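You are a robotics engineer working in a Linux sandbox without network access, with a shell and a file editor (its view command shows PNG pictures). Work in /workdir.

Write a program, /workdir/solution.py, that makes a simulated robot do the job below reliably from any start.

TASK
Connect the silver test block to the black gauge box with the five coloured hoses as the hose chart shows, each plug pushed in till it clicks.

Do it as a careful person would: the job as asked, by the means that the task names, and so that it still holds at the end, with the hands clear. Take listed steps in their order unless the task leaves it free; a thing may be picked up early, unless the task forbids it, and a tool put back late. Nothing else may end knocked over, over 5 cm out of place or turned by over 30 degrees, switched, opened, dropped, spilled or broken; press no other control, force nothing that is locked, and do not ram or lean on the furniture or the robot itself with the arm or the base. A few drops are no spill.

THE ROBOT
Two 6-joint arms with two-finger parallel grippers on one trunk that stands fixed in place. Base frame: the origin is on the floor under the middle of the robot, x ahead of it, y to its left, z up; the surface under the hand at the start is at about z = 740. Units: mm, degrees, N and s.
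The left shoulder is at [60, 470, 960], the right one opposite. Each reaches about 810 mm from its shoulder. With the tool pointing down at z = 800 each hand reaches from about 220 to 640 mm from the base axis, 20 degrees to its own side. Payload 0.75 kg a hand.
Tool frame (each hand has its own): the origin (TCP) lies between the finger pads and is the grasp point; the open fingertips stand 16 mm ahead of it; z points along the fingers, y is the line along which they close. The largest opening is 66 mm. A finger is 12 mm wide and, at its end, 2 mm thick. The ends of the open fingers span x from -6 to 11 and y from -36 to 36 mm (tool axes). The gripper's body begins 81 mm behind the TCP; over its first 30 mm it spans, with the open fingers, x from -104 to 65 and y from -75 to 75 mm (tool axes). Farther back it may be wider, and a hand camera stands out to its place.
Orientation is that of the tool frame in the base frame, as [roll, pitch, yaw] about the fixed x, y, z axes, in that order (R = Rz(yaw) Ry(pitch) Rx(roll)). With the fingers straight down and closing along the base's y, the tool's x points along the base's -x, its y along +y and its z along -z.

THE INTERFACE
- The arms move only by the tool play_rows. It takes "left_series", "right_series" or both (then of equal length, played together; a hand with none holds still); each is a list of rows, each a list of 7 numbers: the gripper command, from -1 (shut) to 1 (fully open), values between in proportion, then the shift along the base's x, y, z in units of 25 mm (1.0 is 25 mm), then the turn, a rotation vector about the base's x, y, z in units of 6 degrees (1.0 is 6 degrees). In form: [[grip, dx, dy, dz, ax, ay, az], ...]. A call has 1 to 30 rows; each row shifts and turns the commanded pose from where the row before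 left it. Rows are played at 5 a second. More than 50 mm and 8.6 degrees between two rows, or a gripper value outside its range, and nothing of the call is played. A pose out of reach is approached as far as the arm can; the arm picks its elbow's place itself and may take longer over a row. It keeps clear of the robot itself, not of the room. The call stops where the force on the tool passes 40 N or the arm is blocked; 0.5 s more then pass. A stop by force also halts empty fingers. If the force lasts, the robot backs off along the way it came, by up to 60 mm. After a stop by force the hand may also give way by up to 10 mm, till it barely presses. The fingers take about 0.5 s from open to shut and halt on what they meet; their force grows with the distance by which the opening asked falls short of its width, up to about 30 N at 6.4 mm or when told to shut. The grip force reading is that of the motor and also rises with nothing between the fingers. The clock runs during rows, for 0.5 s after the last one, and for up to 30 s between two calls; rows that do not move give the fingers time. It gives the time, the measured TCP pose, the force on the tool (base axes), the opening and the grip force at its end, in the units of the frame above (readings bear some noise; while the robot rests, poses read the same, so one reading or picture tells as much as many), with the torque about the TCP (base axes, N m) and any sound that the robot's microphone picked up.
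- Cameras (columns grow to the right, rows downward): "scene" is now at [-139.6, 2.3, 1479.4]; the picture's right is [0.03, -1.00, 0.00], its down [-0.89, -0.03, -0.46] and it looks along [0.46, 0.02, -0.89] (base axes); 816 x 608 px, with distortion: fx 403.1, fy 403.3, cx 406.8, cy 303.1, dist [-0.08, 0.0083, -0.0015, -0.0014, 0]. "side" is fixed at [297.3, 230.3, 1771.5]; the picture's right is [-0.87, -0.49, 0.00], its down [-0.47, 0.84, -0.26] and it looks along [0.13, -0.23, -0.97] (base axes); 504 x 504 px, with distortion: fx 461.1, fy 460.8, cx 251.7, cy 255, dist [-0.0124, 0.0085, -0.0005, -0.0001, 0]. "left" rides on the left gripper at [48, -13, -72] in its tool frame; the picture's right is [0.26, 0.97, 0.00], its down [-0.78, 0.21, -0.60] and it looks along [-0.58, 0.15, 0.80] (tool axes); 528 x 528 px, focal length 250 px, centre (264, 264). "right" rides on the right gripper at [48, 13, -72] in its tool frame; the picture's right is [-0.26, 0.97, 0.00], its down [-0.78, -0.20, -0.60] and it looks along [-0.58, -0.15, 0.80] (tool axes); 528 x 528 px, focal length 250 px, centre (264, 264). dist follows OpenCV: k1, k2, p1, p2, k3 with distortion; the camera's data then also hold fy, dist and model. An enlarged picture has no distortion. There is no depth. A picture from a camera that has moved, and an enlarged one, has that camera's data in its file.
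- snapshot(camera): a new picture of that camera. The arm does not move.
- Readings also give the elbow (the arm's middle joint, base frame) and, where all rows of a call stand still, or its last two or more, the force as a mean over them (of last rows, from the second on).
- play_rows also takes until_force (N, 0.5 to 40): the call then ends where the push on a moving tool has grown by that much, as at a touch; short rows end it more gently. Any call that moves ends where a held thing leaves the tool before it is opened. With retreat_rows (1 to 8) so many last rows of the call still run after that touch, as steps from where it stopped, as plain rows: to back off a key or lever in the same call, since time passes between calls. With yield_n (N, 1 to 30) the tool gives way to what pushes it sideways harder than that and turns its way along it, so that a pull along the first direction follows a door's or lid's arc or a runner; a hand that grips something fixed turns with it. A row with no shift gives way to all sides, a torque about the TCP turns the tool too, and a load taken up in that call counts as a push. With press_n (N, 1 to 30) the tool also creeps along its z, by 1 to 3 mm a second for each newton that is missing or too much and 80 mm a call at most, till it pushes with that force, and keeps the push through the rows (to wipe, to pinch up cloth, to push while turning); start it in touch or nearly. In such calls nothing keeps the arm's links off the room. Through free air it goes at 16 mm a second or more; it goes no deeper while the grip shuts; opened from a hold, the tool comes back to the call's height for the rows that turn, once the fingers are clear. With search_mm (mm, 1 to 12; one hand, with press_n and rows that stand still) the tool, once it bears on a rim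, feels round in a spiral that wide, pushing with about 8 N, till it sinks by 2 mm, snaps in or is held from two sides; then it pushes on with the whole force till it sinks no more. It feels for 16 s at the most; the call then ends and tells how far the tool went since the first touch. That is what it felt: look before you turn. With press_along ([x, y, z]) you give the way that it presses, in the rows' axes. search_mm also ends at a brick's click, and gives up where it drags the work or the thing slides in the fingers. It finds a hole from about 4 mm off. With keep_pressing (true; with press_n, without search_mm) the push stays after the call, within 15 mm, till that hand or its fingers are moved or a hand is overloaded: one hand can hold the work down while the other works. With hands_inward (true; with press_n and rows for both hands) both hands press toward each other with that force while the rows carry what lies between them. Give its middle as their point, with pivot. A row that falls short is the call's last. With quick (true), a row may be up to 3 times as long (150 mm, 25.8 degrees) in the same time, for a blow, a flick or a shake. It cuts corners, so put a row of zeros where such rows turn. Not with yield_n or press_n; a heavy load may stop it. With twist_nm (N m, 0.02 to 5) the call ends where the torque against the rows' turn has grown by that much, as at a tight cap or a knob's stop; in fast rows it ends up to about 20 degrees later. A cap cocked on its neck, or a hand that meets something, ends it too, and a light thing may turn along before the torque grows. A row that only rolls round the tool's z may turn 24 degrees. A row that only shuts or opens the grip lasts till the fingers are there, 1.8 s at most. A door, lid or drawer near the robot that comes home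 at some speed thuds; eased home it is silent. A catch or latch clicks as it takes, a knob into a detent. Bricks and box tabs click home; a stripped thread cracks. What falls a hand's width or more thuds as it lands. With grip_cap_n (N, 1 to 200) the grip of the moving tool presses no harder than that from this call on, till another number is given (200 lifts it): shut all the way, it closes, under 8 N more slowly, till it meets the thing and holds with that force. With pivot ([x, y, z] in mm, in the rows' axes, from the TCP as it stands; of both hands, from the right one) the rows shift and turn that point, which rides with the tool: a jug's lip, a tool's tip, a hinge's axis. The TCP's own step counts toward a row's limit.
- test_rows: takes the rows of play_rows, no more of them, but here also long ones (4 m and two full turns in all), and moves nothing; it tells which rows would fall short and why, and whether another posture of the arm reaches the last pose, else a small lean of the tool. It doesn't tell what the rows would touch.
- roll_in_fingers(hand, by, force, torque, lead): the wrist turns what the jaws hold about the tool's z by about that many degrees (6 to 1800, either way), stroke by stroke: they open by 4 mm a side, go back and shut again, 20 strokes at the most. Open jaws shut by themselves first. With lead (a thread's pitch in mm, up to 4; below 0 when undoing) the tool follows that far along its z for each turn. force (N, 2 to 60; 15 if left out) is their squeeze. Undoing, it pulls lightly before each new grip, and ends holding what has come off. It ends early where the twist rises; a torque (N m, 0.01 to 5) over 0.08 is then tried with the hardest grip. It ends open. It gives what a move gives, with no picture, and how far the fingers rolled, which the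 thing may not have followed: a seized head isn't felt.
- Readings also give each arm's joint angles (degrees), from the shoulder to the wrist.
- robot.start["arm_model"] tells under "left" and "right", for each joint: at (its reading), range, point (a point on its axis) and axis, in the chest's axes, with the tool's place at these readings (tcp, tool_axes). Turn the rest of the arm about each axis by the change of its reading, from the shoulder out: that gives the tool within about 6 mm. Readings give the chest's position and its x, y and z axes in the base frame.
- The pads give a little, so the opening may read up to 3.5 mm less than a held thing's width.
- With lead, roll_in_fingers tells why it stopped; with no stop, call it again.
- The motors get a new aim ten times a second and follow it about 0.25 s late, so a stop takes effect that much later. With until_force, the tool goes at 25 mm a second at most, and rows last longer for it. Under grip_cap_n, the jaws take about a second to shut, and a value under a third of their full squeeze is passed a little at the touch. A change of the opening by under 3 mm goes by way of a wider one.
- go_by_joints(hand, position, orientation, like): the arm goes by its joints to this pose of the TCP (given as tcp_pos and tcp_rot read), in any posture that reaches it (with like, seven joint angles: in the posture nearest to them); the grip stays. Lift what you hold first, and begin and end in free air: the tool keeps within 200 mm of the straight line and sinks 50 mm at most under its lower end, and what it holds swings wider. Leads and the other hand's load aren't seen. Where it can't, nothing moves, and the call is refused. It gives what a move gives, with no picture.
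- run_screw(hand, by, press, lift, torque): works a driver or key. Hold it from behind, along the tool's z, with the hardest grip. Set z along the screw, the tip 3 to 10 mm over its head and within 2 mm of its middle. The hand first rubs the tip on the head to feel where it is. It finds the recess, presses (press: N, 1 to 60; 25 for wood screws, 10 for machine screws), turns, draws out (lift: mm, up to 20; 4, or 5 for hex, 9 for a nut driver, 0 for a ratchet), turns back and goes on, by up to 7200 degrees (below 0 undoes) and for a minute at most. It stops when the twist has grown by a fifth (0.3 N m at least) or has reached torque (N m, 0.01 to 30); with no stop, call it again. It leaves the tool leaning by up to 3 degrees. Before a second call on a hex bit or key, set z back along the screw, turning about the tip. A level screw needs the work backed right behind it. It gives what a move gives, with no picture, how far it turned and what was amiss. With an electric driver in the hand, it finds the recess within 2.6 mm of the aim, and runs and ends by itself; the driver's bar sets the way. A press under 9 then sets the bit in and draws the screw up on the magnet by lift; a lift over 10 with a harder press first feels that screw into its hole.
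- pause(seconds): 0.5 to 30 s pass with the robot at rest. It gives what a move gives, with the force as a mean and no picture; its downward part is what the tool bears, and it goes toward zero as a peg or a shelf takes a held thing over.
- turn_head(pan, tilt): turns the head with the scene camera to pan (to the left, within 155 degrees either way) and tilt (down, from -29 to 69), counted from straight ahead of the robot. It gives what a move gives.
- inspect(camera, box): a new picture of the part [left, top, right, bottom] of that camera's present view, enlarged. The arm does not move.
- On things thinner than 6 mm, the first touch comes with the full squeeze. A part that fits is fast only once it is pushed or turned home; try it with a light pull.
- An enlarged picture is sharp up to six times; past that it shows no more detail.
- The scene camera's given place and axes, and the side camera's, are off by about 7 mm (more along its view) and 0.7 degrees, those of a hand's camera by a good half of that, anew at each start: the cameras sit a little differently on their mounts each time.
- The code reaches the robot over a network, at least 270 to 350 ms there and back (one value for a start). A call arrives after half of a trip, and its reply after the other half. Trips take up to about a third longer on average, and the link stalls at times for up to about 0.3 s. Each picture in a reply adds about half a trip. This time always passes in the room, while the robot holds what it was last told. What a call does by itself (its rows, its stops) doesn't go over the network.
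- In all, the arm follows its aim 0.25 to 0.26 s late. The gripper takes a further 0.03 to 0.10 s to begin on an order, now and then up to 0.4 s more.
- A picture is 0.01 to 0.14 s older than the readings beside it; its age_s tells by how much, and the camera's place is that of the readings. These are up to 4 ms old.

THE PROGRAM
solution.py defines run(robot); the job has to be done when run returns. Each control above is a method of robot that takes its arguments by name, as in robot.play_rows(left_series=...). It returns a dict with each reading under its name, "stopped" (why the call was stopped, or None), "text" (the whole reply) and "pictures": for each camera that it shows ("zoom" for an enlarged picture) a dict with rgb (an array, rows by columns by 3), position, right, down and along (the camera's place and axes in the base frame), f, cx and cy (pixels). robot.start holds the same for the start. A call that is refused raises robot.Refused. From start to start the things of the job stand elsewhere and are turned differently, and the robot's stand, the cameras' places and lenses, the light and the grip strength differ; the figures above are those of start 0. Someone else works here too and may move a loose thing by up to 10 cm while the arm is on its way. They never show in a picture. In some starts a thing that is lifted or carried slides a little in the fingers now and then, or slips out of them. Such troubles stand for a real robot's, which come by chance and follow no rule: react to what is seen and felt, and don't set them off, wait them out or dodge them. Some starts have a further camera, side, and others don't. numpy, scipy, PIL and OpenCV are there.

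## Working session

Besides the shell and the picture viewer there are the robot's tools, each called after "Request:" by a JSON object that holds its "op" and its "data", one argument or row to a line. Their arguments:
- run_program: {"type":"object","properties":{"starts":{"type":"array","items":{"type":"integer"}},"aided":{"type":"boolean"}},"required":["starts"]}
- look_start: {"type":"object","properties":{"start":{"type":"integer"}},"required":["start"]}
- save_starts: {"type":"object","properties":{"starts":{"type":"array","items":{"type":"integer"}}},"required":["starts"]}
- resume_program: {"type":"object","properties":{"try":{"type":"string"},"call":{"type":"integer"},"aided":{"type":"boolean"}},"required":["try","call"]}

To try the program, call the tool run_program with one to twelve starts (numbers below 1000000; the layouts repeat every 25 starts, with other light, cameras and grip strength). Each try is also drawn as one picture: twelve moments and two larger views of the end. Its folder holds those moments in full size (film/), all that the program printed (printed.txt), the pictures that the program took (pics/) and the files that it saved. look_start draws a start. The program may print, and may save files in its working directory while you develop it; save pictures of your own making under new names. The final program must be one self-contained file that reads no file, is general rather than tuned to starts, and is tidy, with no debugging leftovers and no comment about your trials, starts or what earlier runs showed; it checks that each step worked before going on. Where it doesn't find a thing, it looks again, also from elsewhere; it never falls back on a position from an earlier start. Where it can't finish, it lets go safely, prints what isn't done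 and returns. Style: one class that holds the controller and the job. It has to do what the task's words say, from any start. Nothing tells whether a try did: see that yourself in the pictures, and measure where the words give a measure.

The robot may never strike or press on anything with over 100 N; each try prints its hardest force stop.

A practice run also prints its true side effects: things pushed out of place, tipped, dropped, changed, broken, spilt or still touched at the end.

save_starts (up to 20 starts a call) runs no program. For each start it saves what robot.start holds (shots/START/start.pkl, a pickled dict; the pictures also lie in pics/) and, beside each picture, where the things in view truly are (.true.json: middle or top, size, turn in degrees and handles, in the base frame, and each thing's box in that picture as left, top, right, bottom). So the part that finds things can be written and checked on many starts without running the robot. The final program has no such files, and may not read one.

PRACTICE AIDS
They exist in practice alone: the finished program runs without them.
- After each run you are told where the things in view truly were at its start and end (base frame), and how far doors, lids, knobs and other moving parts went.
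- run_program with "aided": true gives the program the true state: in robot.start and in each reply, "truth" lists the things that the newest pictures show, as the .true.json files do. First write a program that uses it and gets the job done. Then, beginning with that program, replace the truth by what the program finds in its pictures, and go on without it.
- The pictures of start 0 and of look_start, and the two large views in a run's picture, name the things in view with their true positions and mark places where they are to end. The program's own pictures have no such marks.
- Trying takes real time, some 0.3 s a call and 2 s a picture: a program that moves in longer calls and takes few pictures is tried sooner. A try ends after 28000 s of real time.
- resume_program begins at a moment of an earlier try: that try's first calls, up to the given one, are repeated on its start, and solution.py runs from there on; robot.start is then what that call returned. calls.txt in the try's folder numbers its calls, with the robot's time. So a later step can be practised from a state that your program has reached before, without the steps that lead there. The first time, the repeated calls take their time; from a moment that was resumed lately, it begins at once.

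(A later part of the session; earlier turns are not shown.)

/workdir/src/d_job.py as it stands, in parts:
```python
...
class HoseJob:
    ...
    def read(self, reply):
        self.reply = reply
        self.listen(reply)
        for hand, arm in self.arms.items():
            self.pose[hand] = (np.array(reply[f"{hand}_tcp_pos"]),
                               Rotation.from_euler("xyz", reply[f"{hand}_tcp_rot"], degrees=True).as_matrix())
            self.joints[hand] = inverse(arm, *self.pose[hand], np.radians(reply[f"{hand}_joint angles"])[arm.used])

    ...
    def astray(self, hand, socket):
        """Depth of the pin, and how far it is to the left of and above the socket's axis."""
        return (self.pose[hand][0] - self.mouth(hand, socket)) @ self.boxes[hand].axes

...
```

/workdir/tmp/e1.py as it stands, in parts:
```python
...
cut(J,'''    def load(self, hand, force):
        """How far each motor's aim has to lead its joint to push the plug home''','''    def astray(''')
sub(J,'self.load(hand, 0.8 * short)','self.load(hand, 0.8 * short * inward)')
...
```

```bash
cd /workdir; cp tmp/src_v6/*.py src/; python3 - <<'E'
s=open('tmp/e1.py').read()
s=s.replace("""'''    def astray(''')""","""'''    def astray(''','')""")
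open('tmp/e1.py','w').write(s)
E
python3 tmp/e1.py && ./build.sh "ROUNDS=3"; cat src/a_head.py src/b_geo.py
```

```text
1550 solution.py
"""Connects the test block to the gauge box with the five hoses of the hose chart.

Each hose is taken by both plugs: the left hand serves the block, the right hand the gauge
box. The scene camera finds boxes and hoses; the hand cameras measure plug and socket.
Lengths are in mm, forces in N, and angles in degrees except for those of the joints.
"""
from collections import Counter
from itertools import permutations
from types import SimpleNamespace

import cv2
import numpy as np
from scipy import ndimage, sparse
from scipy.sparse.csgraph import dijkstra
from scipy.spatial.distance import cdist
from scipy.spatial.transform import Rotation

HANDS = ("left", "right")
SIDE = {"left": 1, "right": -1}
OTHER = {"left": "right", "right": "left"}
BOX_NAME = {"left": "test block", "right": "gauge box"}
COLOURS = ("blue", "green", "red", "yellow", "white")
CHART = {"blue": (0, 0), "green": (1, 2), "red": (2, 1), "yellow": (3, 4), "white": (4, 3)}

BENCH = 740.0
LYING_Z = BENCH + 8.5                       # axis of a plug that lies on the bench
HOSE_Z = BENCH + 3.3
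SOCKET_Z = BENCH + 36.0
CARRY_Z = BENCH + 85.0
SOCKET_PITCH = {"left": 50.0, "right": 55.0}
BOX_SIZE = {"left": (80.0, 276.0), "right": (90.0, 290.0)}
DIAL = np.array([57.0, 0.0, 37.0])          # top of a gauge's dial, from its socket
HEXAGON, PIN_TIP = 12.77, 24.4              # from the middle of the plug's hexagon to its ends
SEAT = 7.4                                  # depth of the pin at the catch
HOSE_LENGTH = 500.0
PAD_X, FINGER_TIP = 2.5, 16.0               # middle and end of the fingers, tool axes
FULL_OPENING, GRASP_OPENING, NARROW_OPENING = 66.0, 28.0, 22.0
GRASP_BACK = 1.5                            # pads behind the middle of the hexagon
PITCH = 22.0                                # lean of the tool that keeps the fingers off the box
HOSE_PITCH = 10.0
LAY_YAWS = (80, 50, 20)                     # outward from straight ahead, of a plug that is put down
GRASP_DEPTH = 5.0                           # fingertips below the axis of a held plug
IN_HAND = np.array([PAD_X - GRASP_BACK, 0, FINGER_TIP - GRASP_DEPTH])
ROUNDS = 24

PLAY = np.radians([0.15, 1.15, 0.43, 0.17, 0.26, 0.17])     # half the friction band of each joint
STIFFNESS = np.array([100.0, 95.0, 190.0, 40.0, 90.0, 60.0])  # N m per radian
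WRIST, ARM = 200.0, 606.0                   # from the TCP to the wrist, and on to the shoulder
LONGEST_SPAN = 580.0                        # of the wrist from the shoulder, with the elbow still bent

MAP_CORNER = np.array([160.0, -540.0])      # top view of the bench, one cell a mm
MAP_SIZE = (590, 1080)
UP = np.array([0.0, 0.0, 1.0])


# ---------------------------------------------------------------- geometry

def ramp(x, start, end):
    return np.clip((x - start) / (end - start), 0, 1)


def unit(v):
    return v / np.maximum(np.linalg.norm(v, axis=-1, keepdims=True), 1e-9)


def turn(rotvec):
    return Rotation.from_rotvec(rotvec).as_matrix()


def turn_between(before, after):
    return Rotation.from_matrix(after @ before.T).as_rotvec()


def turn_onto(a, b):
    """The smallest rotation that takes direction a to direction b."""
    normal = np.cross(a, b)
    return turn(unit(normal) * np.arctan2(np.linalg.norm(normal), a @ b))


def heading(yaw, roll=0.0):
    """Axes whose x is level and points along yaw."""
    return Rotation.from_euler("ZX", [yaw, roll], degrees=True).as_matrix()


def rolls(angles):
    return turn(np.outer(np.radians(angles), [1, 0, 0]))


def yaw_of(direction):
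    return np.degrees(np.arctan2(direction[1], direction[0]))


def tool_axes(yaw, pitch=0.0, roll=0.0):
    """Fingers down round a plug that points along yaw; pitch leans them toward its pin."""
    return heading(yaw, roll) @ turn([0, np.radians(180 - pitch), 0])


def lattice(*ranges):
    return np.stack(np.meshgrid(*ranges, indexing="ij"), -1).reshape(-1, len(ranges)).astype(float)


def distance(a, b):
    return np.linalg.norm(np.asarray(a)[..., :2] - np.asarray(b)[..., :2], axis=-1)


def length_of(course):
    return distance(course[1:], course[:-1]).sum()


def hose_loop(starts, outwards):
    """How a hose will lie whose ends leave these places in these directions."""
    part = np.linspace(0, 1, 60)[:, None]
    for handle in range(60, 400, 10):
        a, d = starts
        b, c = starts + handle * outwards
        loop = (1 - part) ** 3 * a + 3 * part * (1 - part) * ((1 - part) * b + part * c) + part ** 3 * d
        if length_of(loop) > HOSE_LENGTH:
            break
    return loop


def make_arm(model, chest):
    used = [i for i, axis in enumerate(model["axis"]) if np.any(axis)]
    return SimpleNamespace(
        used=used, at=np.radians(model["at"])[used], range=np.radians(model["range"])[used],
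        points=np.array(model["point"])[used] + chest, axes=unit(np.array(model["axis"])[used]),
        tcp=np.array(model["tcp"]) + chest,
        tool=Rotation.from_matrix(np.transpose(model["tool_axes"])).as_matrix())


def forward(arm, joints):
    """Place and axes of the tool, and the Jacobian."""
    rot, shift, axes, points = np.eye(3), np.zeros(3), [], []
    for axis, point, step in zip(arm.axes, arm.points, turn(arm.axes * (joints - arm.at)[:, None])):
        axes.append(rot @ axis)
        points.append(rot @ point + shift)
        shift = shift + rot @ (point - step @ point)
        rot = rot @ step
    tcp = rot @ arm.tcp + shift
    return tcp, rot @ arm.tool, np.c_[np.cross(axes, tcp - np.array(points)), axes].T


def inverse(arm, pos, axes, joints):
    weight = np.array([1, 1, 1, WRIST, WRIST, WRIST])
    for _ in range(40):
        now, rot, jacobian = forward(arm, joints)
        jacobian = jacobian * weight[:, None]
        error = np.r_[pos - now, turn_between(rot, axes)] * weight
        step = np.linalg.solve(jacobian.T @ jacobian + 25 * np.eye(6), jacobian.T @ error)
        joints = joints + step * min(1, 0.3 / max(abs(step).max(), 1e-9))
        if abs(step).max() < 1e-6:
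            break
    return joints


def wrist_span(arm, pos, axes):
    return np.linalg.norm(pos - WRIST * axes[:, 2] - arm.points[1], axis=-1)


def leaned(arm, pos, axes):
    """These axes, leaned away from the shoulder as far as is needed to reach pos."""
    for _ in range(140):
        if wrist_span(arm, pos, axes) < LONGEST_SPAN:
            break
        axes = turn(np.radians(0.5) * unit(np.cross(axes[:, 2], pos - arm.points[1]))) @ axes
    return axes
```

```bash
cd /workdir; cat src/c_vis.py
```

```text
# ---------------------------------------------------------------- pictures

def log_colours(rgb):
    """Red and blue against green, and the brightness, all as logarithms."""
    logs = np.log(np.maximum(cv2.GaussianBlur(rgb, (0, 0), 1.0) - np.float32([0, 2, 11]), 8))
    return np.dstack([logs[..., 0] - logs[..., 1], logs[..., 2] - logs[..., 1], logs[..., 1]])


def mat_colour(picture):
    """The colour of the green mat, which all other colours of that camera are measured from."""
    tones = log_colours(picture["rgb"].astype(np.float32))[::2, ::2].reshape(-1, 3)
    red, blue, light = tones.T
    tones = tones[(red + blue < -0.25) & (red < -0.02) & (blue < -0.1) & (light > 3.8)]
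    mat = np.median(tones, 0)
    for _ in range(3):
        near = tones[np.linalg.norm(tones[:, :2] - mat[:2], axis=1) < 0.08]
        mat = np.r_[np.median(near[:, :2], 0), np.percentile(near[:, 2], 70)]
    return mat.astype(np.float32)


def make_view(picture, mat):
    rgb = picture["rgb"].astype(np.float32)
    axes = np.transpose([picture["right"], picture["down"], picture["along"]])
    return SimpleNamespace(
        rgb=rgb, tones=log_colours(rgb) - mat, clear=np.ones(rgb.shape[:2], np.float32),
        pos=np.array(picture["position"], float), axes=Rotation.from_matrix(axes).as_matrix(),
        f=picture["f"], centre=np.array([picture["cx"], picture["cy"]]) - 0.5)


def likeness(tones, colour):
    red, blue, light = tones[..., 0], tones[..., 1], tones[..., 2]
    if colour == "red":
        return ramp(red, 0.45, 0.8) * ramp(blue, -0.35, -0.2)
    if colour == "yellow":
        return ramp(-blue, 0.33, 0.65) * ramp(red, 0.85, 0.65) * ramp(red, -0.2, 0)
    if colour == "green":
        return ramp(-0.8 * red - 0.6 * blue, 0.06, 0.26) * ramp(red, 0, -0.08)
    if colour == "blue":
        return ramp(0.83 * blue - 0.55 * red, 0.3, 0.52)
    if colour == "brass":
        return np.clip(-blue / 0.35, -1, 2.5)
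    neutral = ramp(np.hypot(red - 0.15, blue - 0.15), 0.17, 0.1)
    return neutral * (ramp(light, 0.15, 0.45) if colour == "bright" else ramp(light, -0.45, 0.05))


def project(view, points):
    seen = (points - view.pos) @ view.axes
    return seen[..., :2] / np.maximum(seen[..., 2:], 1) * view.f + view.centre


def sample(image, pixels):
    pixels = pixels.astype(np.float32)
    return cv2.remap(image, pixels[..., 0], pixels[..., 1], cv2.INTER_LINEAR)


def disc(radius):
    return cv2.getStructuringElement(cv2.MORPH_ELLIPSE, (2 * round(radius) + 1,) * 2)


def frame_round(view, points, square=False):
    """The box of a camera's plain view that holds these points."""
    pixels = project(view, np.array(points, float))
    size = np.array(view.rgb.shape[1::-1])
    span = np.minimum(np.full(2, max(*np.ptp(pixels, axis=0), 88)) if square else np.ptp(pixels, axis=0), size)
    low = np.clip((pixels.min(0) + pixels.max(0) - span) / 2, 0, size - span)
    return [int(v) for v in np.r_[low, low.astype(int) + span.astype(int)]]


def hide(view, corners):
    """Marks what the convex body with these corners covers."""
    hull = cv2.convexHull(np.round(project(view, corners)).astype(np.int32))
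    cv2.fillConvexPoly(view.clear, hull, 0)


# ---------------------------------------------------------------- top views of the bench

def top_view(views, height, corner=MAP_CORNER, size=MAP_SIZE, axes=np.eye(3), origin=np.zeros(3)):
    """Colours on a level plane, indexed by x and y; axes and origin place the views' frame."""
    cells = lattice(np.arange(size[0]) + corner[0], np.arange(size[1]) + corner[1], [height])
    cells = ((cells - origin) @ axes).reshape(*size, 3)
    tones = np.zeros((*size, 3), np.float32)
    for view in views:
        pixels = project(view, cells)
        seen = sample(view.clear, pixels) > 0.99
        tones[seen] = sample(view.tones, pixels)[seen]
    return tones


def read_map(image, cells):
    return ndimage.map_coordinates(image, np.moveaxis(cells, -1, 0), order=1)


def box_marks(hand):
    """Height, colour, place from the middle socket and weight of what marks out a box."""
    row = np.c_[np.zeros(5), SOCKET_PITCH[hand] * np.arange(-2, 3)]
    circle = np.array([heading(angle)[:2, 0] for angle in range(0, 360, 30)])

    def rings(middles, radius):
        return (middles[:, None] + radius * circle).reshape(-1, 2)

    marks = [(SOCKET_Z, "brass", rings(row, 7), 0.3), (SOCKET_Z, "brass", rings(row, 14), -0.3)]
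    if hand == "right":
        dials = row + DIAL[:2]
        return marks + [(SOCKET_Z + DIAL[2], "bright", rings(dials, 18), 1),
                        (SOCKET_Z + DIAL[2], "bright", rings(dials, 28), -1)]
    return marks + [(BENCH + 66, "blue", lattice([55, 67], range(-72, 73, 6)), 1),
                    (BENCH + 66, "blue", lattice([49, 73], range(-72, 73, 6)), -0.6),
                    (BENCH + 66, "blue", lattice([57, 65], [-86, -80, 80, 86]), -0.5),
                    (BENCH + 66, "blue", lattice([57, 65], [-72, -67, 67, 72]), 0.5),
                    (BENCH + 66, "white", lattice([25, 35, 45], range(-120, 121, 20)), 0.3)]


def find_box(views, hand):
    """The middle socket and the axes of the box that this hand serves, or None."""
    marks = box_marks(hand)
    planes = {height: top_view(views, height) for height, *_ in marks}
    layers = [(likeness(planes[height], colour), spots, weight / len(spots))
              for height, colour, spots, weight in marks]
    coarse = [cv2.GaussianBlur(image, (0, 0), 2)[::3, ::3] for image, *_ in layers]
    best = (-np.inf,)
    for yaw in range(-45, 46, 3):
        total = 0
        for image, (_, spots, weight) in zip(coarse, layers):
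            kernel = np.zeros((121, 121), np.float32)
            np.add.at(kernel, tuple(np.round(spots @ heading(yaw)[:2, :2].T / 3 + 60).astype(int).T), weight)
            total = total + cv2.filter2D(image, -1, kernel, borderType=cv2.BORDER_CONSTANT)
        best = max(best, (total.max(), *3 * np.array(np.unravel_index(total.argmax(), total.shape)), yaw))
    pose = np.array(best[1:], float)
    for step in (1.5, 1.0, 0.5, 0.25):
        poses = pose + step * lattice(*[range(-2, 3)] * 3) * [1, 1, 0.6]
        rots = np.array([heading(yaw)[:2, :2].T for yaw in poses[:, 2]])
        total = sum(weight * read_map(image, spots @ rots + poses[:, None, :2]).sum(1)
                    for image, spots, weight in layers)
        pose = poses[total.argmax()]
    note("box", hand, pose[:2] + MAP_CORNER, pose[2], best[0], total.max())  #dbg
    if total.max() < 0.6:
        return None
    return SimpleNamespace(pos=np.r_[pose[:2] + MAP_CORNER, SOCKET_Z], axes=heading(pose[2]))


def thin_parts(image):
    return image - cv2.morphologyEx(image, cv2.MORPH_OPEN, disc(7))


def find_plugs(image, corner):
    """Thick blobs of one colour with a hose behind them, the most plug-like first."""
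    thin = thin_parts(image)
    image = (image + cv2.morphologyEx(image, cv2.MORPH_CLOSE, disc(6))) / 2
    blurred = cv2.GaussianBlur(image, (0, 0), 5) - cv2.GaussianBlur(image, (0, 0), 16)
    peaks = np.argwhere((blurred == ndimage.maximum_filter(blurred, 13)) & (blurred > 0.3))
    yaws = np.arange(-180, 180, 5)
    rots = np.array([heading(yaw)[:2, :2].T for yaw in yaws])
    core, flanks = lattice(range(-11, 12, 4), [-6, -2, 2, 6]), lattice(range(-11, 12, 4), [-12.5, 12.5])
    ends = lattice([-18, 18], [-6, -3, 3, 6])
    behind = lattice(range(-30, -61, -6), np.linspace(-1, 1, 15))
    behind[:, 1] *= 0.55 * (-behind[:, 0] - 22)
    plugs = []
    for peak in sorted(peaks, key=lambda cell: -blurred[tuple(cell)])[:25]:
        middles = peak + lattice(*[range(-4, 5, 2)] * 2)

        def seen(spots, where=image):
            return read_map(where, (spots @ rots)[None] + middles[:, None, None])

        hose = seen(behind, thin).reshape(len(middles), len(yaws), -1, 15).max(-1).mean(-1)
        shape = seen(core).mean(-1) - 0.7 * seen(flanks).mean(-1) - 0.5 * seen(ends).mean(-1)
        score = shape + 0.4 * hose
        i, j = np.unravel_index(score.argmax(), score.shape)
        if shape[i, j] > 0.3:
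            plugs.append(SimpleNamespace(pos=np.r_[middles[i] + corner, LYING_Z], yaw=float(yaws[j]),
                                         score=score[i, j], hose=hose[i, j]))
    return sorted(plugs, key=lambda plug: -plug.score)


def cell_of(places):
    """Map indices of places on the bench."""
    cells = np.clip(np.round(np.asarray(places)[..., :2] - MAP_CORNER), 0, np.array(MAP_SIZE) - 1)
    return tuple(np.moveaxis(cells.astype(int), -1, 0))


def hull_of(cells):
    """The convex part of the map that these cells span."""
    return cv2.fillConvexPoly(np.zeros(MAP_SIZE, np.uint8), cv2.convexHull(cells[:, ::-1].astype(np.int32)), 1) > 0


def trace_hose(seen, hidden):
    """The longest course along what is seen of a hose, passing where it may lie hidden."""
    seen, hidden = seen[::2, ::2], hidden[::2, ::2]
    cost = np.where(seen > 0.45, 2 - seen, np.where(hidden, 3.0, 30.0))
    index = np.arange(cost.size).reshape(cost.shape)
    links = [(index[:-1], index[1:], 1), (index[:, :-1], index[:, 1:], 1),
             (index[:-1, :-1], index[1:, 1:], 1.41), (index[1:, :-1], index[:-1, 1:], 1.41)]
    source, target = (np.concatenate([link[k].ravel() for link in links]) for k in (0, 1))
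    length = np.concatenate([np.full(link[0].size, link[2]) for link in links])
    graph = sparse.csr_matrix((length * (cost.flat[source] + cost.flat[target]), (source, target)),
                              shape=(cost.size, cost.size))
    pieces, count = ndimage.label(seen > 0.45, np.ones((3, 3)))
    if not count:
        return np.zeros((0, 2))
    end = np.flatnonzero(pieces == 1 + np.bincount(pieces.ravel())[1:].argmax())[0]
    for _ in range(3):
        total, before = dijkstra(graph, directed=False, indices=end, return_predecessors=True, limit=2000)
        gain, reached = np.zeros(cost.size), np.flatnonzero(np.isfinite(total))
        for cell in reached[np.argsort(total[reached])[1:]]:
            gain[cell] = gain[before[cell]] + (1 if cost.flat[cell] < 2 else -0.07 * cost.flat[cell])
        end = gain.argmax()
    chain = [end]
    while before[chain[-1]] >= 0:
        chain.append(before[chain[-1]])
    course = 2.0 * np.transpose(np.unravel_index(chain, cost.shape)) + MAP_CORNER
    return ndimage.uniform_filter1d(course, 5, axis=0, mode="nearest")


def map_bench(views, boxes):
    """Where each colour lies on the open bench, where a hose may lie hidden, and what is bare mat."""
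    tones = top_view(views, LYING_Z)
    bare = (np.hypot(tones[..., 0], tones[..., 1]) < 0.09) & tones.any(2)
    pieces = ndimage.label(cv2.morphologyEx(bare.astype(np.uint8), cv2.MORPH_OPEN, disc(6)))[0]
    mat = np.argwhere(np.isin(pieces, 1 + np.flatnonzero(np.bincount(pieces.ravel())[1:] > 5000)))
    bench = ndimage.binary_erosion(hull_of(mat), disc(2))
    places = lattice(*map(range, MAP_SIZE)).reshape(*MAP_SIZE, 2) + MAP_CORNER
    free, roomy = np.ones(MAP_SIZE, bool), np.ones(MAP_SIZE, bool)
    for hand, box in boxes.items():
        depth, width = np.moveaxis((places - box.pos[:2]) @ box.axes[:2, :2], -1, 0)
        beyond = abs(width) - BOX_SIZE[hand][1] / 2
        free &= (depth < 125) | (beyond > 150)
        roomy &= (depth < -45) | (beyond > 150)
        corners = box.pos + lattice([-3, BOX_SIZE[hand][0]], np.array([-0.5, 0.5]) * BOX_SIZE[hand][1], [-36, 32]) @ box.axes.T
        eye = views[0].pos
        shadow = eye + (corners - eye) * (LYING_Z - eye[2]) / (corners[:, 2:] - eye[2])
        free &= ~ndimage.binary_dilation(hull_of(np.transpose(cell_of(np.vstack([shadow, corners])))), disc(3))
        free &= (depth < 0) | (beyond > 0)
    maps = {colour: likeness(tones, "bright" if colour == "white" else colour) * (bench & free) for colour in COLOURS}
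    return SimpleNamespace(maps=maps, hidden=free & ~(bench & bare),
                           bare=ndimage.binary_closing(bare, disc(1)) & bench & roomy)


# ---------------------------------------------------------------- fitting outlines in hand views
# An outline gives, for an eye in the thing's own axes, points on its visible edges, their
# tangents, and the way out of the thing (zero on edges that lie within its silhouette).

def plug_outline(eye):
    """The hexagon and the ferrule of a plug, x toward the pin."""
    along, rows = np.array([1.0, 0, 0]), []
    faces = rolls(range(0, 360, 60))
    facing = [(face[:, 1] @ eye - 7.5) / np.linalg.norm(eye) for face in faces]
    for i, face in enumerate(faces):
        normal, across = face[:, 1], face[:, 2]
        shown = [facing[i] > 0.1, facing[(i + 1) % 6] > 0.1]
        if any(shown):
            outward = (normal + faces[(i + 1) % 6][:, 1]) * (not all(shown))
            rows += [(7.5 * normal + 4.33 * across + x * along, along, outward) for x in np.linspace(-11.5, 11.5, 15)]
        ends = {1: along, -1: 0 * along} if shown[0] else {-1: normal} if -0.45 < facing[i] < 0 else {}
        for end, outward in ends.items():
            for w in np.linspace(-3.6, 3.6, 9):
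                radius = np.hypot(7.5, w)
                rows.append((7.5 * normal + w * across + end * (HEXAGON - 0.55 * (radius - 7.5)) * along,
                             across - end * 0.55 * w / radius * along, outward))
    for x, radius, arc, count in ((-14.88, 5.95, 100, 25), (-15.88, 4.35, 70, 11), (-23.88, 4.4, 70, 13)):
        for face in rolls(np.degrees(np.arctan2(eye[2], eye[1])) + np.linspace(-arc, arc, count)):
            rows.append((radius * face[:, 1] + x * along, face[:, 2], -face[:, 1] * (radius > 5)))
    return np.transpose(rows, (1, 0, 2))


def socket_outline(_eye):
    """The brass hexagon round a socket, x into the box."""
    faces = rolls(range(0, 360, 60))
    return np.transpose([(radius * (0.866 * face[:, 1] + w * face[:, 2]), face[:, 2], out * face[:, 1])
                         for face in faces for radius, out, count in ((10.05, 1, 12), (5.0, -1, 6))
                         for w in np.linspace(-0.4, 0.4, count)], (1, 0, 2))


def finger_outline(eye):
    """The ends of both fingers when fully open, tool axes."""
    rows = []
    near = np.sign(eye[1])
    for side, tip, skew, front, slope, back in ((near, 32.43, -0.08, -3.41, 0.08, 8.18),
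                                                (-near, 33.48, -0.16, -1.19, 0.21, 8.32)):
        for start, way, outward, steps in (
                ([0, side * tip, FINGER_TIP], [1, side * skew, 0], [0, -side, 1], np.linspace(-3.5, 3.5, 8)),
                ([front, side * 33, FINGER_TIP], [-slope, 0, -1], [-1, -side, 0], np.linspace(3, 28, 14)),
                ([back, side * 35, FINGER_TIP], [0.21, side * 0.4, -1], [1, 0, 1], np.linspace(2, 22, 14))):
            rows += [(start + step * np.array(way), way, outward) for step in steps]
    return np.transpose(np.array(rows, float), (1, 0, 2))


def finger_points(opening, side):
    """Points all over one finger, tool axes."""
    return np.array([[x, side * y, FINGER_TIP - up] for up in range(0, 71, 7)
                     for x in np.linspace(-3.5 - 0.38 * up, 8.5 + 0.21 * up, 3)
                     for y in (opening / 2 + 0.2 + 0.05 * up, opening / 2 + 2.5 + 0.4 * up)])


def hand_points(opening):
    """Points of both fingers and of the gripper's body, tool axes."""
    return np.vstack([finger_points(opening, 1), finger_points(opening, -1),
                      lattice([-20, 20], [-75, 75], [-81]), lattice([-104, 65], [-22, 22], [-81])])


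def drawn(view, outline, pos, axes):
    """An outline's points, their pixels, their normals in the picture, and which are on the rim."""
    points, tangents, outward = outline(axes.T @ (view.pos - pos))
    pixels = project(view, points @ axes.T + pos)
    tangents = unit(project(view, (points + 0.1 * tangents) @ axes.T + pos) - pixels)
    normals = np.c_[-tangents[:, 1], tangents[:, 0]]
    side = np.sum((project(view, (points + 0.1 * outward) @ axes.T + pos) - pixels) * normals, 1)
    return points, pixels, normals * np.where(side < 0, -1, 1)[:, None], outward.any(1)


def find_edges(view, mask, pixels, normals, rim, span, trust):
    """The best edge within span pixels of each point, and how sure it is; trust if off the mask's."""
    offsets = np.arange(-span - 5, span + 6.0)
    lines = pixels[:, None] + offsets[:, None] * normals[:, None]
    sideways = (normals[:, ::-1] * [1, -1])[:, None]
    profile = np.mean([sample(view.rgb, lines + k * sideways) for k in (-3, -1.5, 0, 1.5, 3)], 0)
    inside = np.mean([sample(mask, lines + k * sideways) for k in (-2, 0, 2)], 0)
    clear = ndimage.minimum_filter1d(sample(view.clear, lines), 9, axis=1)
    slope = np.linalg.norm(ndimage.gaussian_filter1d(profile, 1.0, axis=1, order=1, mode="nearest"), axis=2)
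    within, beyond = ((np.roll(inside, 3 * k, 1) + np.roll(inside, 4 * k, 1)) / 2 for k in (1, -1))
    fitting = np.where(rim[:, None], np.clip(1.5 * (within - beyond), trust, 1), 1)
    peak = (slope >= np.roll(slope, 1, 1)) & (slope >= np.roll(slope, -1, 1)) & (abs(offsets) <= span)
    sure = slope / (slope + 1.5) * fitting * peak * clear
    i = np.arange(len(pixels))
    j = np.clip((sure * (1 - 0.5 * (offsets / (span + 6)) ** 2)).argmax(1), 1, len(offsets) - 2)
    a, b, c = slope[i, j - 1], slope[i, j], slope[i, j + 1]
    shift = offsets[j] + np.clip(0.5 * (a - c) / np.minimum(a - 2 * b + c, -1e-6), -0.5, 0.5)
    return pixels + shift[:, None] * normals, sure[i, j]


def places_round(view, pos, reach, depths):
    """A grid of places across the line of sight to pos."""
    steps = np.arange(-reach, reach + 0.1, 1.0)
    return pos + lattice(steps, steps, depths) @ (turn_onto(view.axes[:, 2], unit(pos - view.pos)) @ view.axes).T


def best_overlap(view, outline, mask, pos, axes, reach):
    """The place within reach of pos where the outline's rim best encloses the mask."""
    points, _, normals, rim = drawn(view, outline, pos, axes)
    places = places_round(view, pos, reach, [-6, 0, 6])
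    pixels = project(view, places[:, None] + points[rim] @ axes.T)
    margin = normals[rim] * 1.1 * view.f / ((pos - view.pos) @ view.axes[:, 2])
    inner, outer = pixels - margin, pixels + margin
    step = np.clip(sample(mask, inner) - sample(mask, outer), -1, 1)
    return places[(step * sample(view.clear, inner) * sample(view.clear, outer)).sum(1).argmax()]


def edge_maps(view, blur):
    """For each of twelve directions, how near each pixel is to an edge that faces that way."""
    smooth = cv2.GaussianBlur(view.rgb, (0, 0), 1.3)
    by_row, by_column = np.gradient(smooth, axis=(0, 1))
    xx, xy, yy = ((a * b).sum(2) for a, b in ((by_column, by_column), (by_column, by_row), (by_row, by_row)))
    maps = []
    for angle in np.radians(range(0, 360, 30)):
        power = np.maximum(2 * ((xx - yy) * np.cos(angle) + 2 * xy * np.sin(angle)) - xx - yy, 0).astype(np.float32)
        maps.append(cv2.GaussianBlur(cv2.dilate(power / (power + 1.5), disc(blur)), (0, 0), blur) * view.clear)
    return np.array(maps)


def fit(view, outline, mask, pos, axes, spread, reach=0, spans=(1.6, 1.0, 0.6, 0.35, 0.25), trust=0.0):
    """Fits an outline to the picture; spread is how far off (mm, degrees) pos and axes may be."""
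    prior = 1 / np.r_[spread[:3], np.radians(spread[3:])] ** 2
    first_pos, first_axes = pos, axes
    if reach:
        pos = best_overlap(view, outline, mask, pos, axes, reach)
    scale = view.f / ((pos - view.pos) @ view.axes[:, 2])
    for span in np.maximum(np.round(scale * np.array(spans)), 3):
        points, pixels, normals, rim = drawn(view, outline, pos, axes)
        edges, sure = find_edges(view, mask, pixels, normals, rim, span, trust)

        def misses(change):
            moved = points @ (axes @ turn(change[3:])).T + pos + first_axes @ change[:3]
            return np.sum((project(view, moved) - edges) * normals, 1)

        for _ in range(5):
            miss = misses(np.zeros(6))
            jacobian = np.transpose([(misses(1e-4 * e) - miss) / 1e-4 for e in np.eye(6)])
            weight = 0.3 * sure / (max(0.5, span / 6) ** 2 + miss ** 2)
            strayed = np.r_[first_axes.T @ (pos - first_pos), turn_between(np.eye(3), first_axes.T @ axes)]
            normal = jacobian.T @ (jacobian * weight[:, None]) + np.diag(prior)
            change = -np.linalg.solve(normal, jacobian.T @ (weight * miss) + prior * strayed)
            pos, axes = pos + first_axes @ change[:3], axes @ turn(change[3:])
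    support = sure / (1 + (misses(np.zeros(6)) / 0.8) ** 2)
    shown = sample(view.clear, pixels[None]).mean()
    return SimpleNamespace(pos=pos, axes=axes, shown=shown, quality=support.mean() / max(shown, 0.3),
                           points=points, support=support, sd=np.sqrt(np.diag(np.linalg.inv(normal))),  #dbg
                           )


def fit_plug(view, colour, pos, axes):
    return fit(view, plug_outline, likeness(view.tones, colour), pos, axes, [4, 4, 4, 10, 6, 6],
               spans=(0.8, 0.5, 0.35, 0.25), trust=0.5)


def seek_plug(view, colour, pos, axes, reach, yaws, tilts):
    """The best fit of a plug within reach of pos, turned from axes by these angles and at any roll."""
    keep(view, colour, pos, axes, reach, yaws, tilts)  #dbg
    edges = edge_maps(view, 0.3 * view.f / np.linalg.norm(pos - view.pos))
    places = places_round(view, pos, reach, [-8, -4, 0, 4, 8])
    tinted = sample(likeness(view.tones, colour),
                    project(view, places[:, None] + lattice([-9, -3, 3, 9], [-3, 3], [3]) @ axes.T)).mean(1)
    places = places[tinted >= 0.5 * tinted.max()]
    seen = ((places - view.pos) @ view.axes).astype(np.float32)
    starts = []
    for turned in axes @ Rotation.from_euler("ZYX", lattice(yaws, tilts, range(0, 60, 12)), degrees=True).as_matrix():
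        points, _, normals, _ = (part[::2] for part in drawn(view, plug_outline, pos, turned))
        direction = np.round(np.arctan2(normals[:, 1], normals[:, 0]) * 12 / np.pi).astype(int) % 12
        x, y, z = seen.T[:, :, None] + (points @ turned.T @ view.axes).T[:, None].astype(np.float32)
        column, row = (np.clip(u * view.f / z + centre + 0.5, 0, size - 1).astype(int)
                       for u, centre, size in zip((x, y), view.centre, edges.shape[:0:-1]))
        scores = edges[direction, row, column].mean(1)
        starts.append((scores.max(), places[scores.argmax()], turned))
    starts.sort(key=lambda start: -start[0])
    return max((fit_plug(view, colour, *start[1:]) for start in starts[:6]), key=lambda found: found.quality)


def find_row(view, pitch, pos, axes):
    """Middle and direction of a row of five sockets that is known to within some cm and degrees; or None."""
    radius = 8 * view.f / np.linalg.norm(pos - view.pos)
    brass = cv2.morphologyEx(np.clip(likeness(view.tones, "brass"), -0.2, 0.8), cv2.MORPH_CLOSE, disc(0.8 * radius))
    blobs = cv2.GaussianBlur(brass, (0, 0), 0.6 * radius) - cv2.GaussianBlur(brass, (0, 0), 1.4 * radius)
    blobs = np.tanh(np.maximum(blobs, 0) / 0.3) * view.clear
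    marks, weights = pitch * np.arange(-2, 2.1, 0.5), np.resize([1 / 5, -1 / 4], 9)
    best = np.zeros(5)
    for step, reach in ((4.0, 11), (1.5, 4), (0.5, 4)):
        places = best[:3] + step * lattice(*[range(-reach, reach + 1)] * 3)
        choices = []
        for angles in best[3:] + 0.6 * step * lattice(*[range(-4, 5)] * 2):
            row = np.outer(marks, axes @ heading(*angles)[:, 1])
            scores = sample(blobs, project(view, pos + places[:, None] + row)) @ weights
            scores -= 0.02 * (np.sum(places ** 2, 1) / 30 ** 2 + np.sum(angles ** 2) / 6 ** 2)
            choices.append((scores.max(), *places[scores.argmax()], *angles))
        score, best = max(choices)[0], np.array(max(choices)[1:])
    note("row", score, best)  #dbg
    return (pos + best[:3], axes @ heading(*best[3:])[:, 1]) if score > 0.3 else None


def find_dial(view, pos, axes):
    """The middle of a dial's face that is known to within two cm; or None."""
    light = cv2.GaussianBlur(view.tones[..., 2], (0, 0), 1.5)
    circle = np.array([axes @ heading(angle)[:, 0] for angle in range(0, 360, 10)])
    for step, reach in ((2.0, 10), (0.7, 4)):
        places = pos + step * lattice(*[range(-reach, reach + 1)] * 2, range(-7, 8)) @ axes.T
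        inner, outer = (project(view, places[:, None] + radius * circle) for radius in (22.5 - step / 2, 25 + step / 2))
        contrast = np.clip(sample(light, inner) - sample(light, outer), -0.6, 0.6)
        scores = (contrast * sample(view.clear, inner) * sample(view.clear, outer)).mean(1)
        pos = places[scores.argmax()]
    note("dial", pos, scores.max())  #dbg
    return pos if scores.max() > 0.35 else None
```

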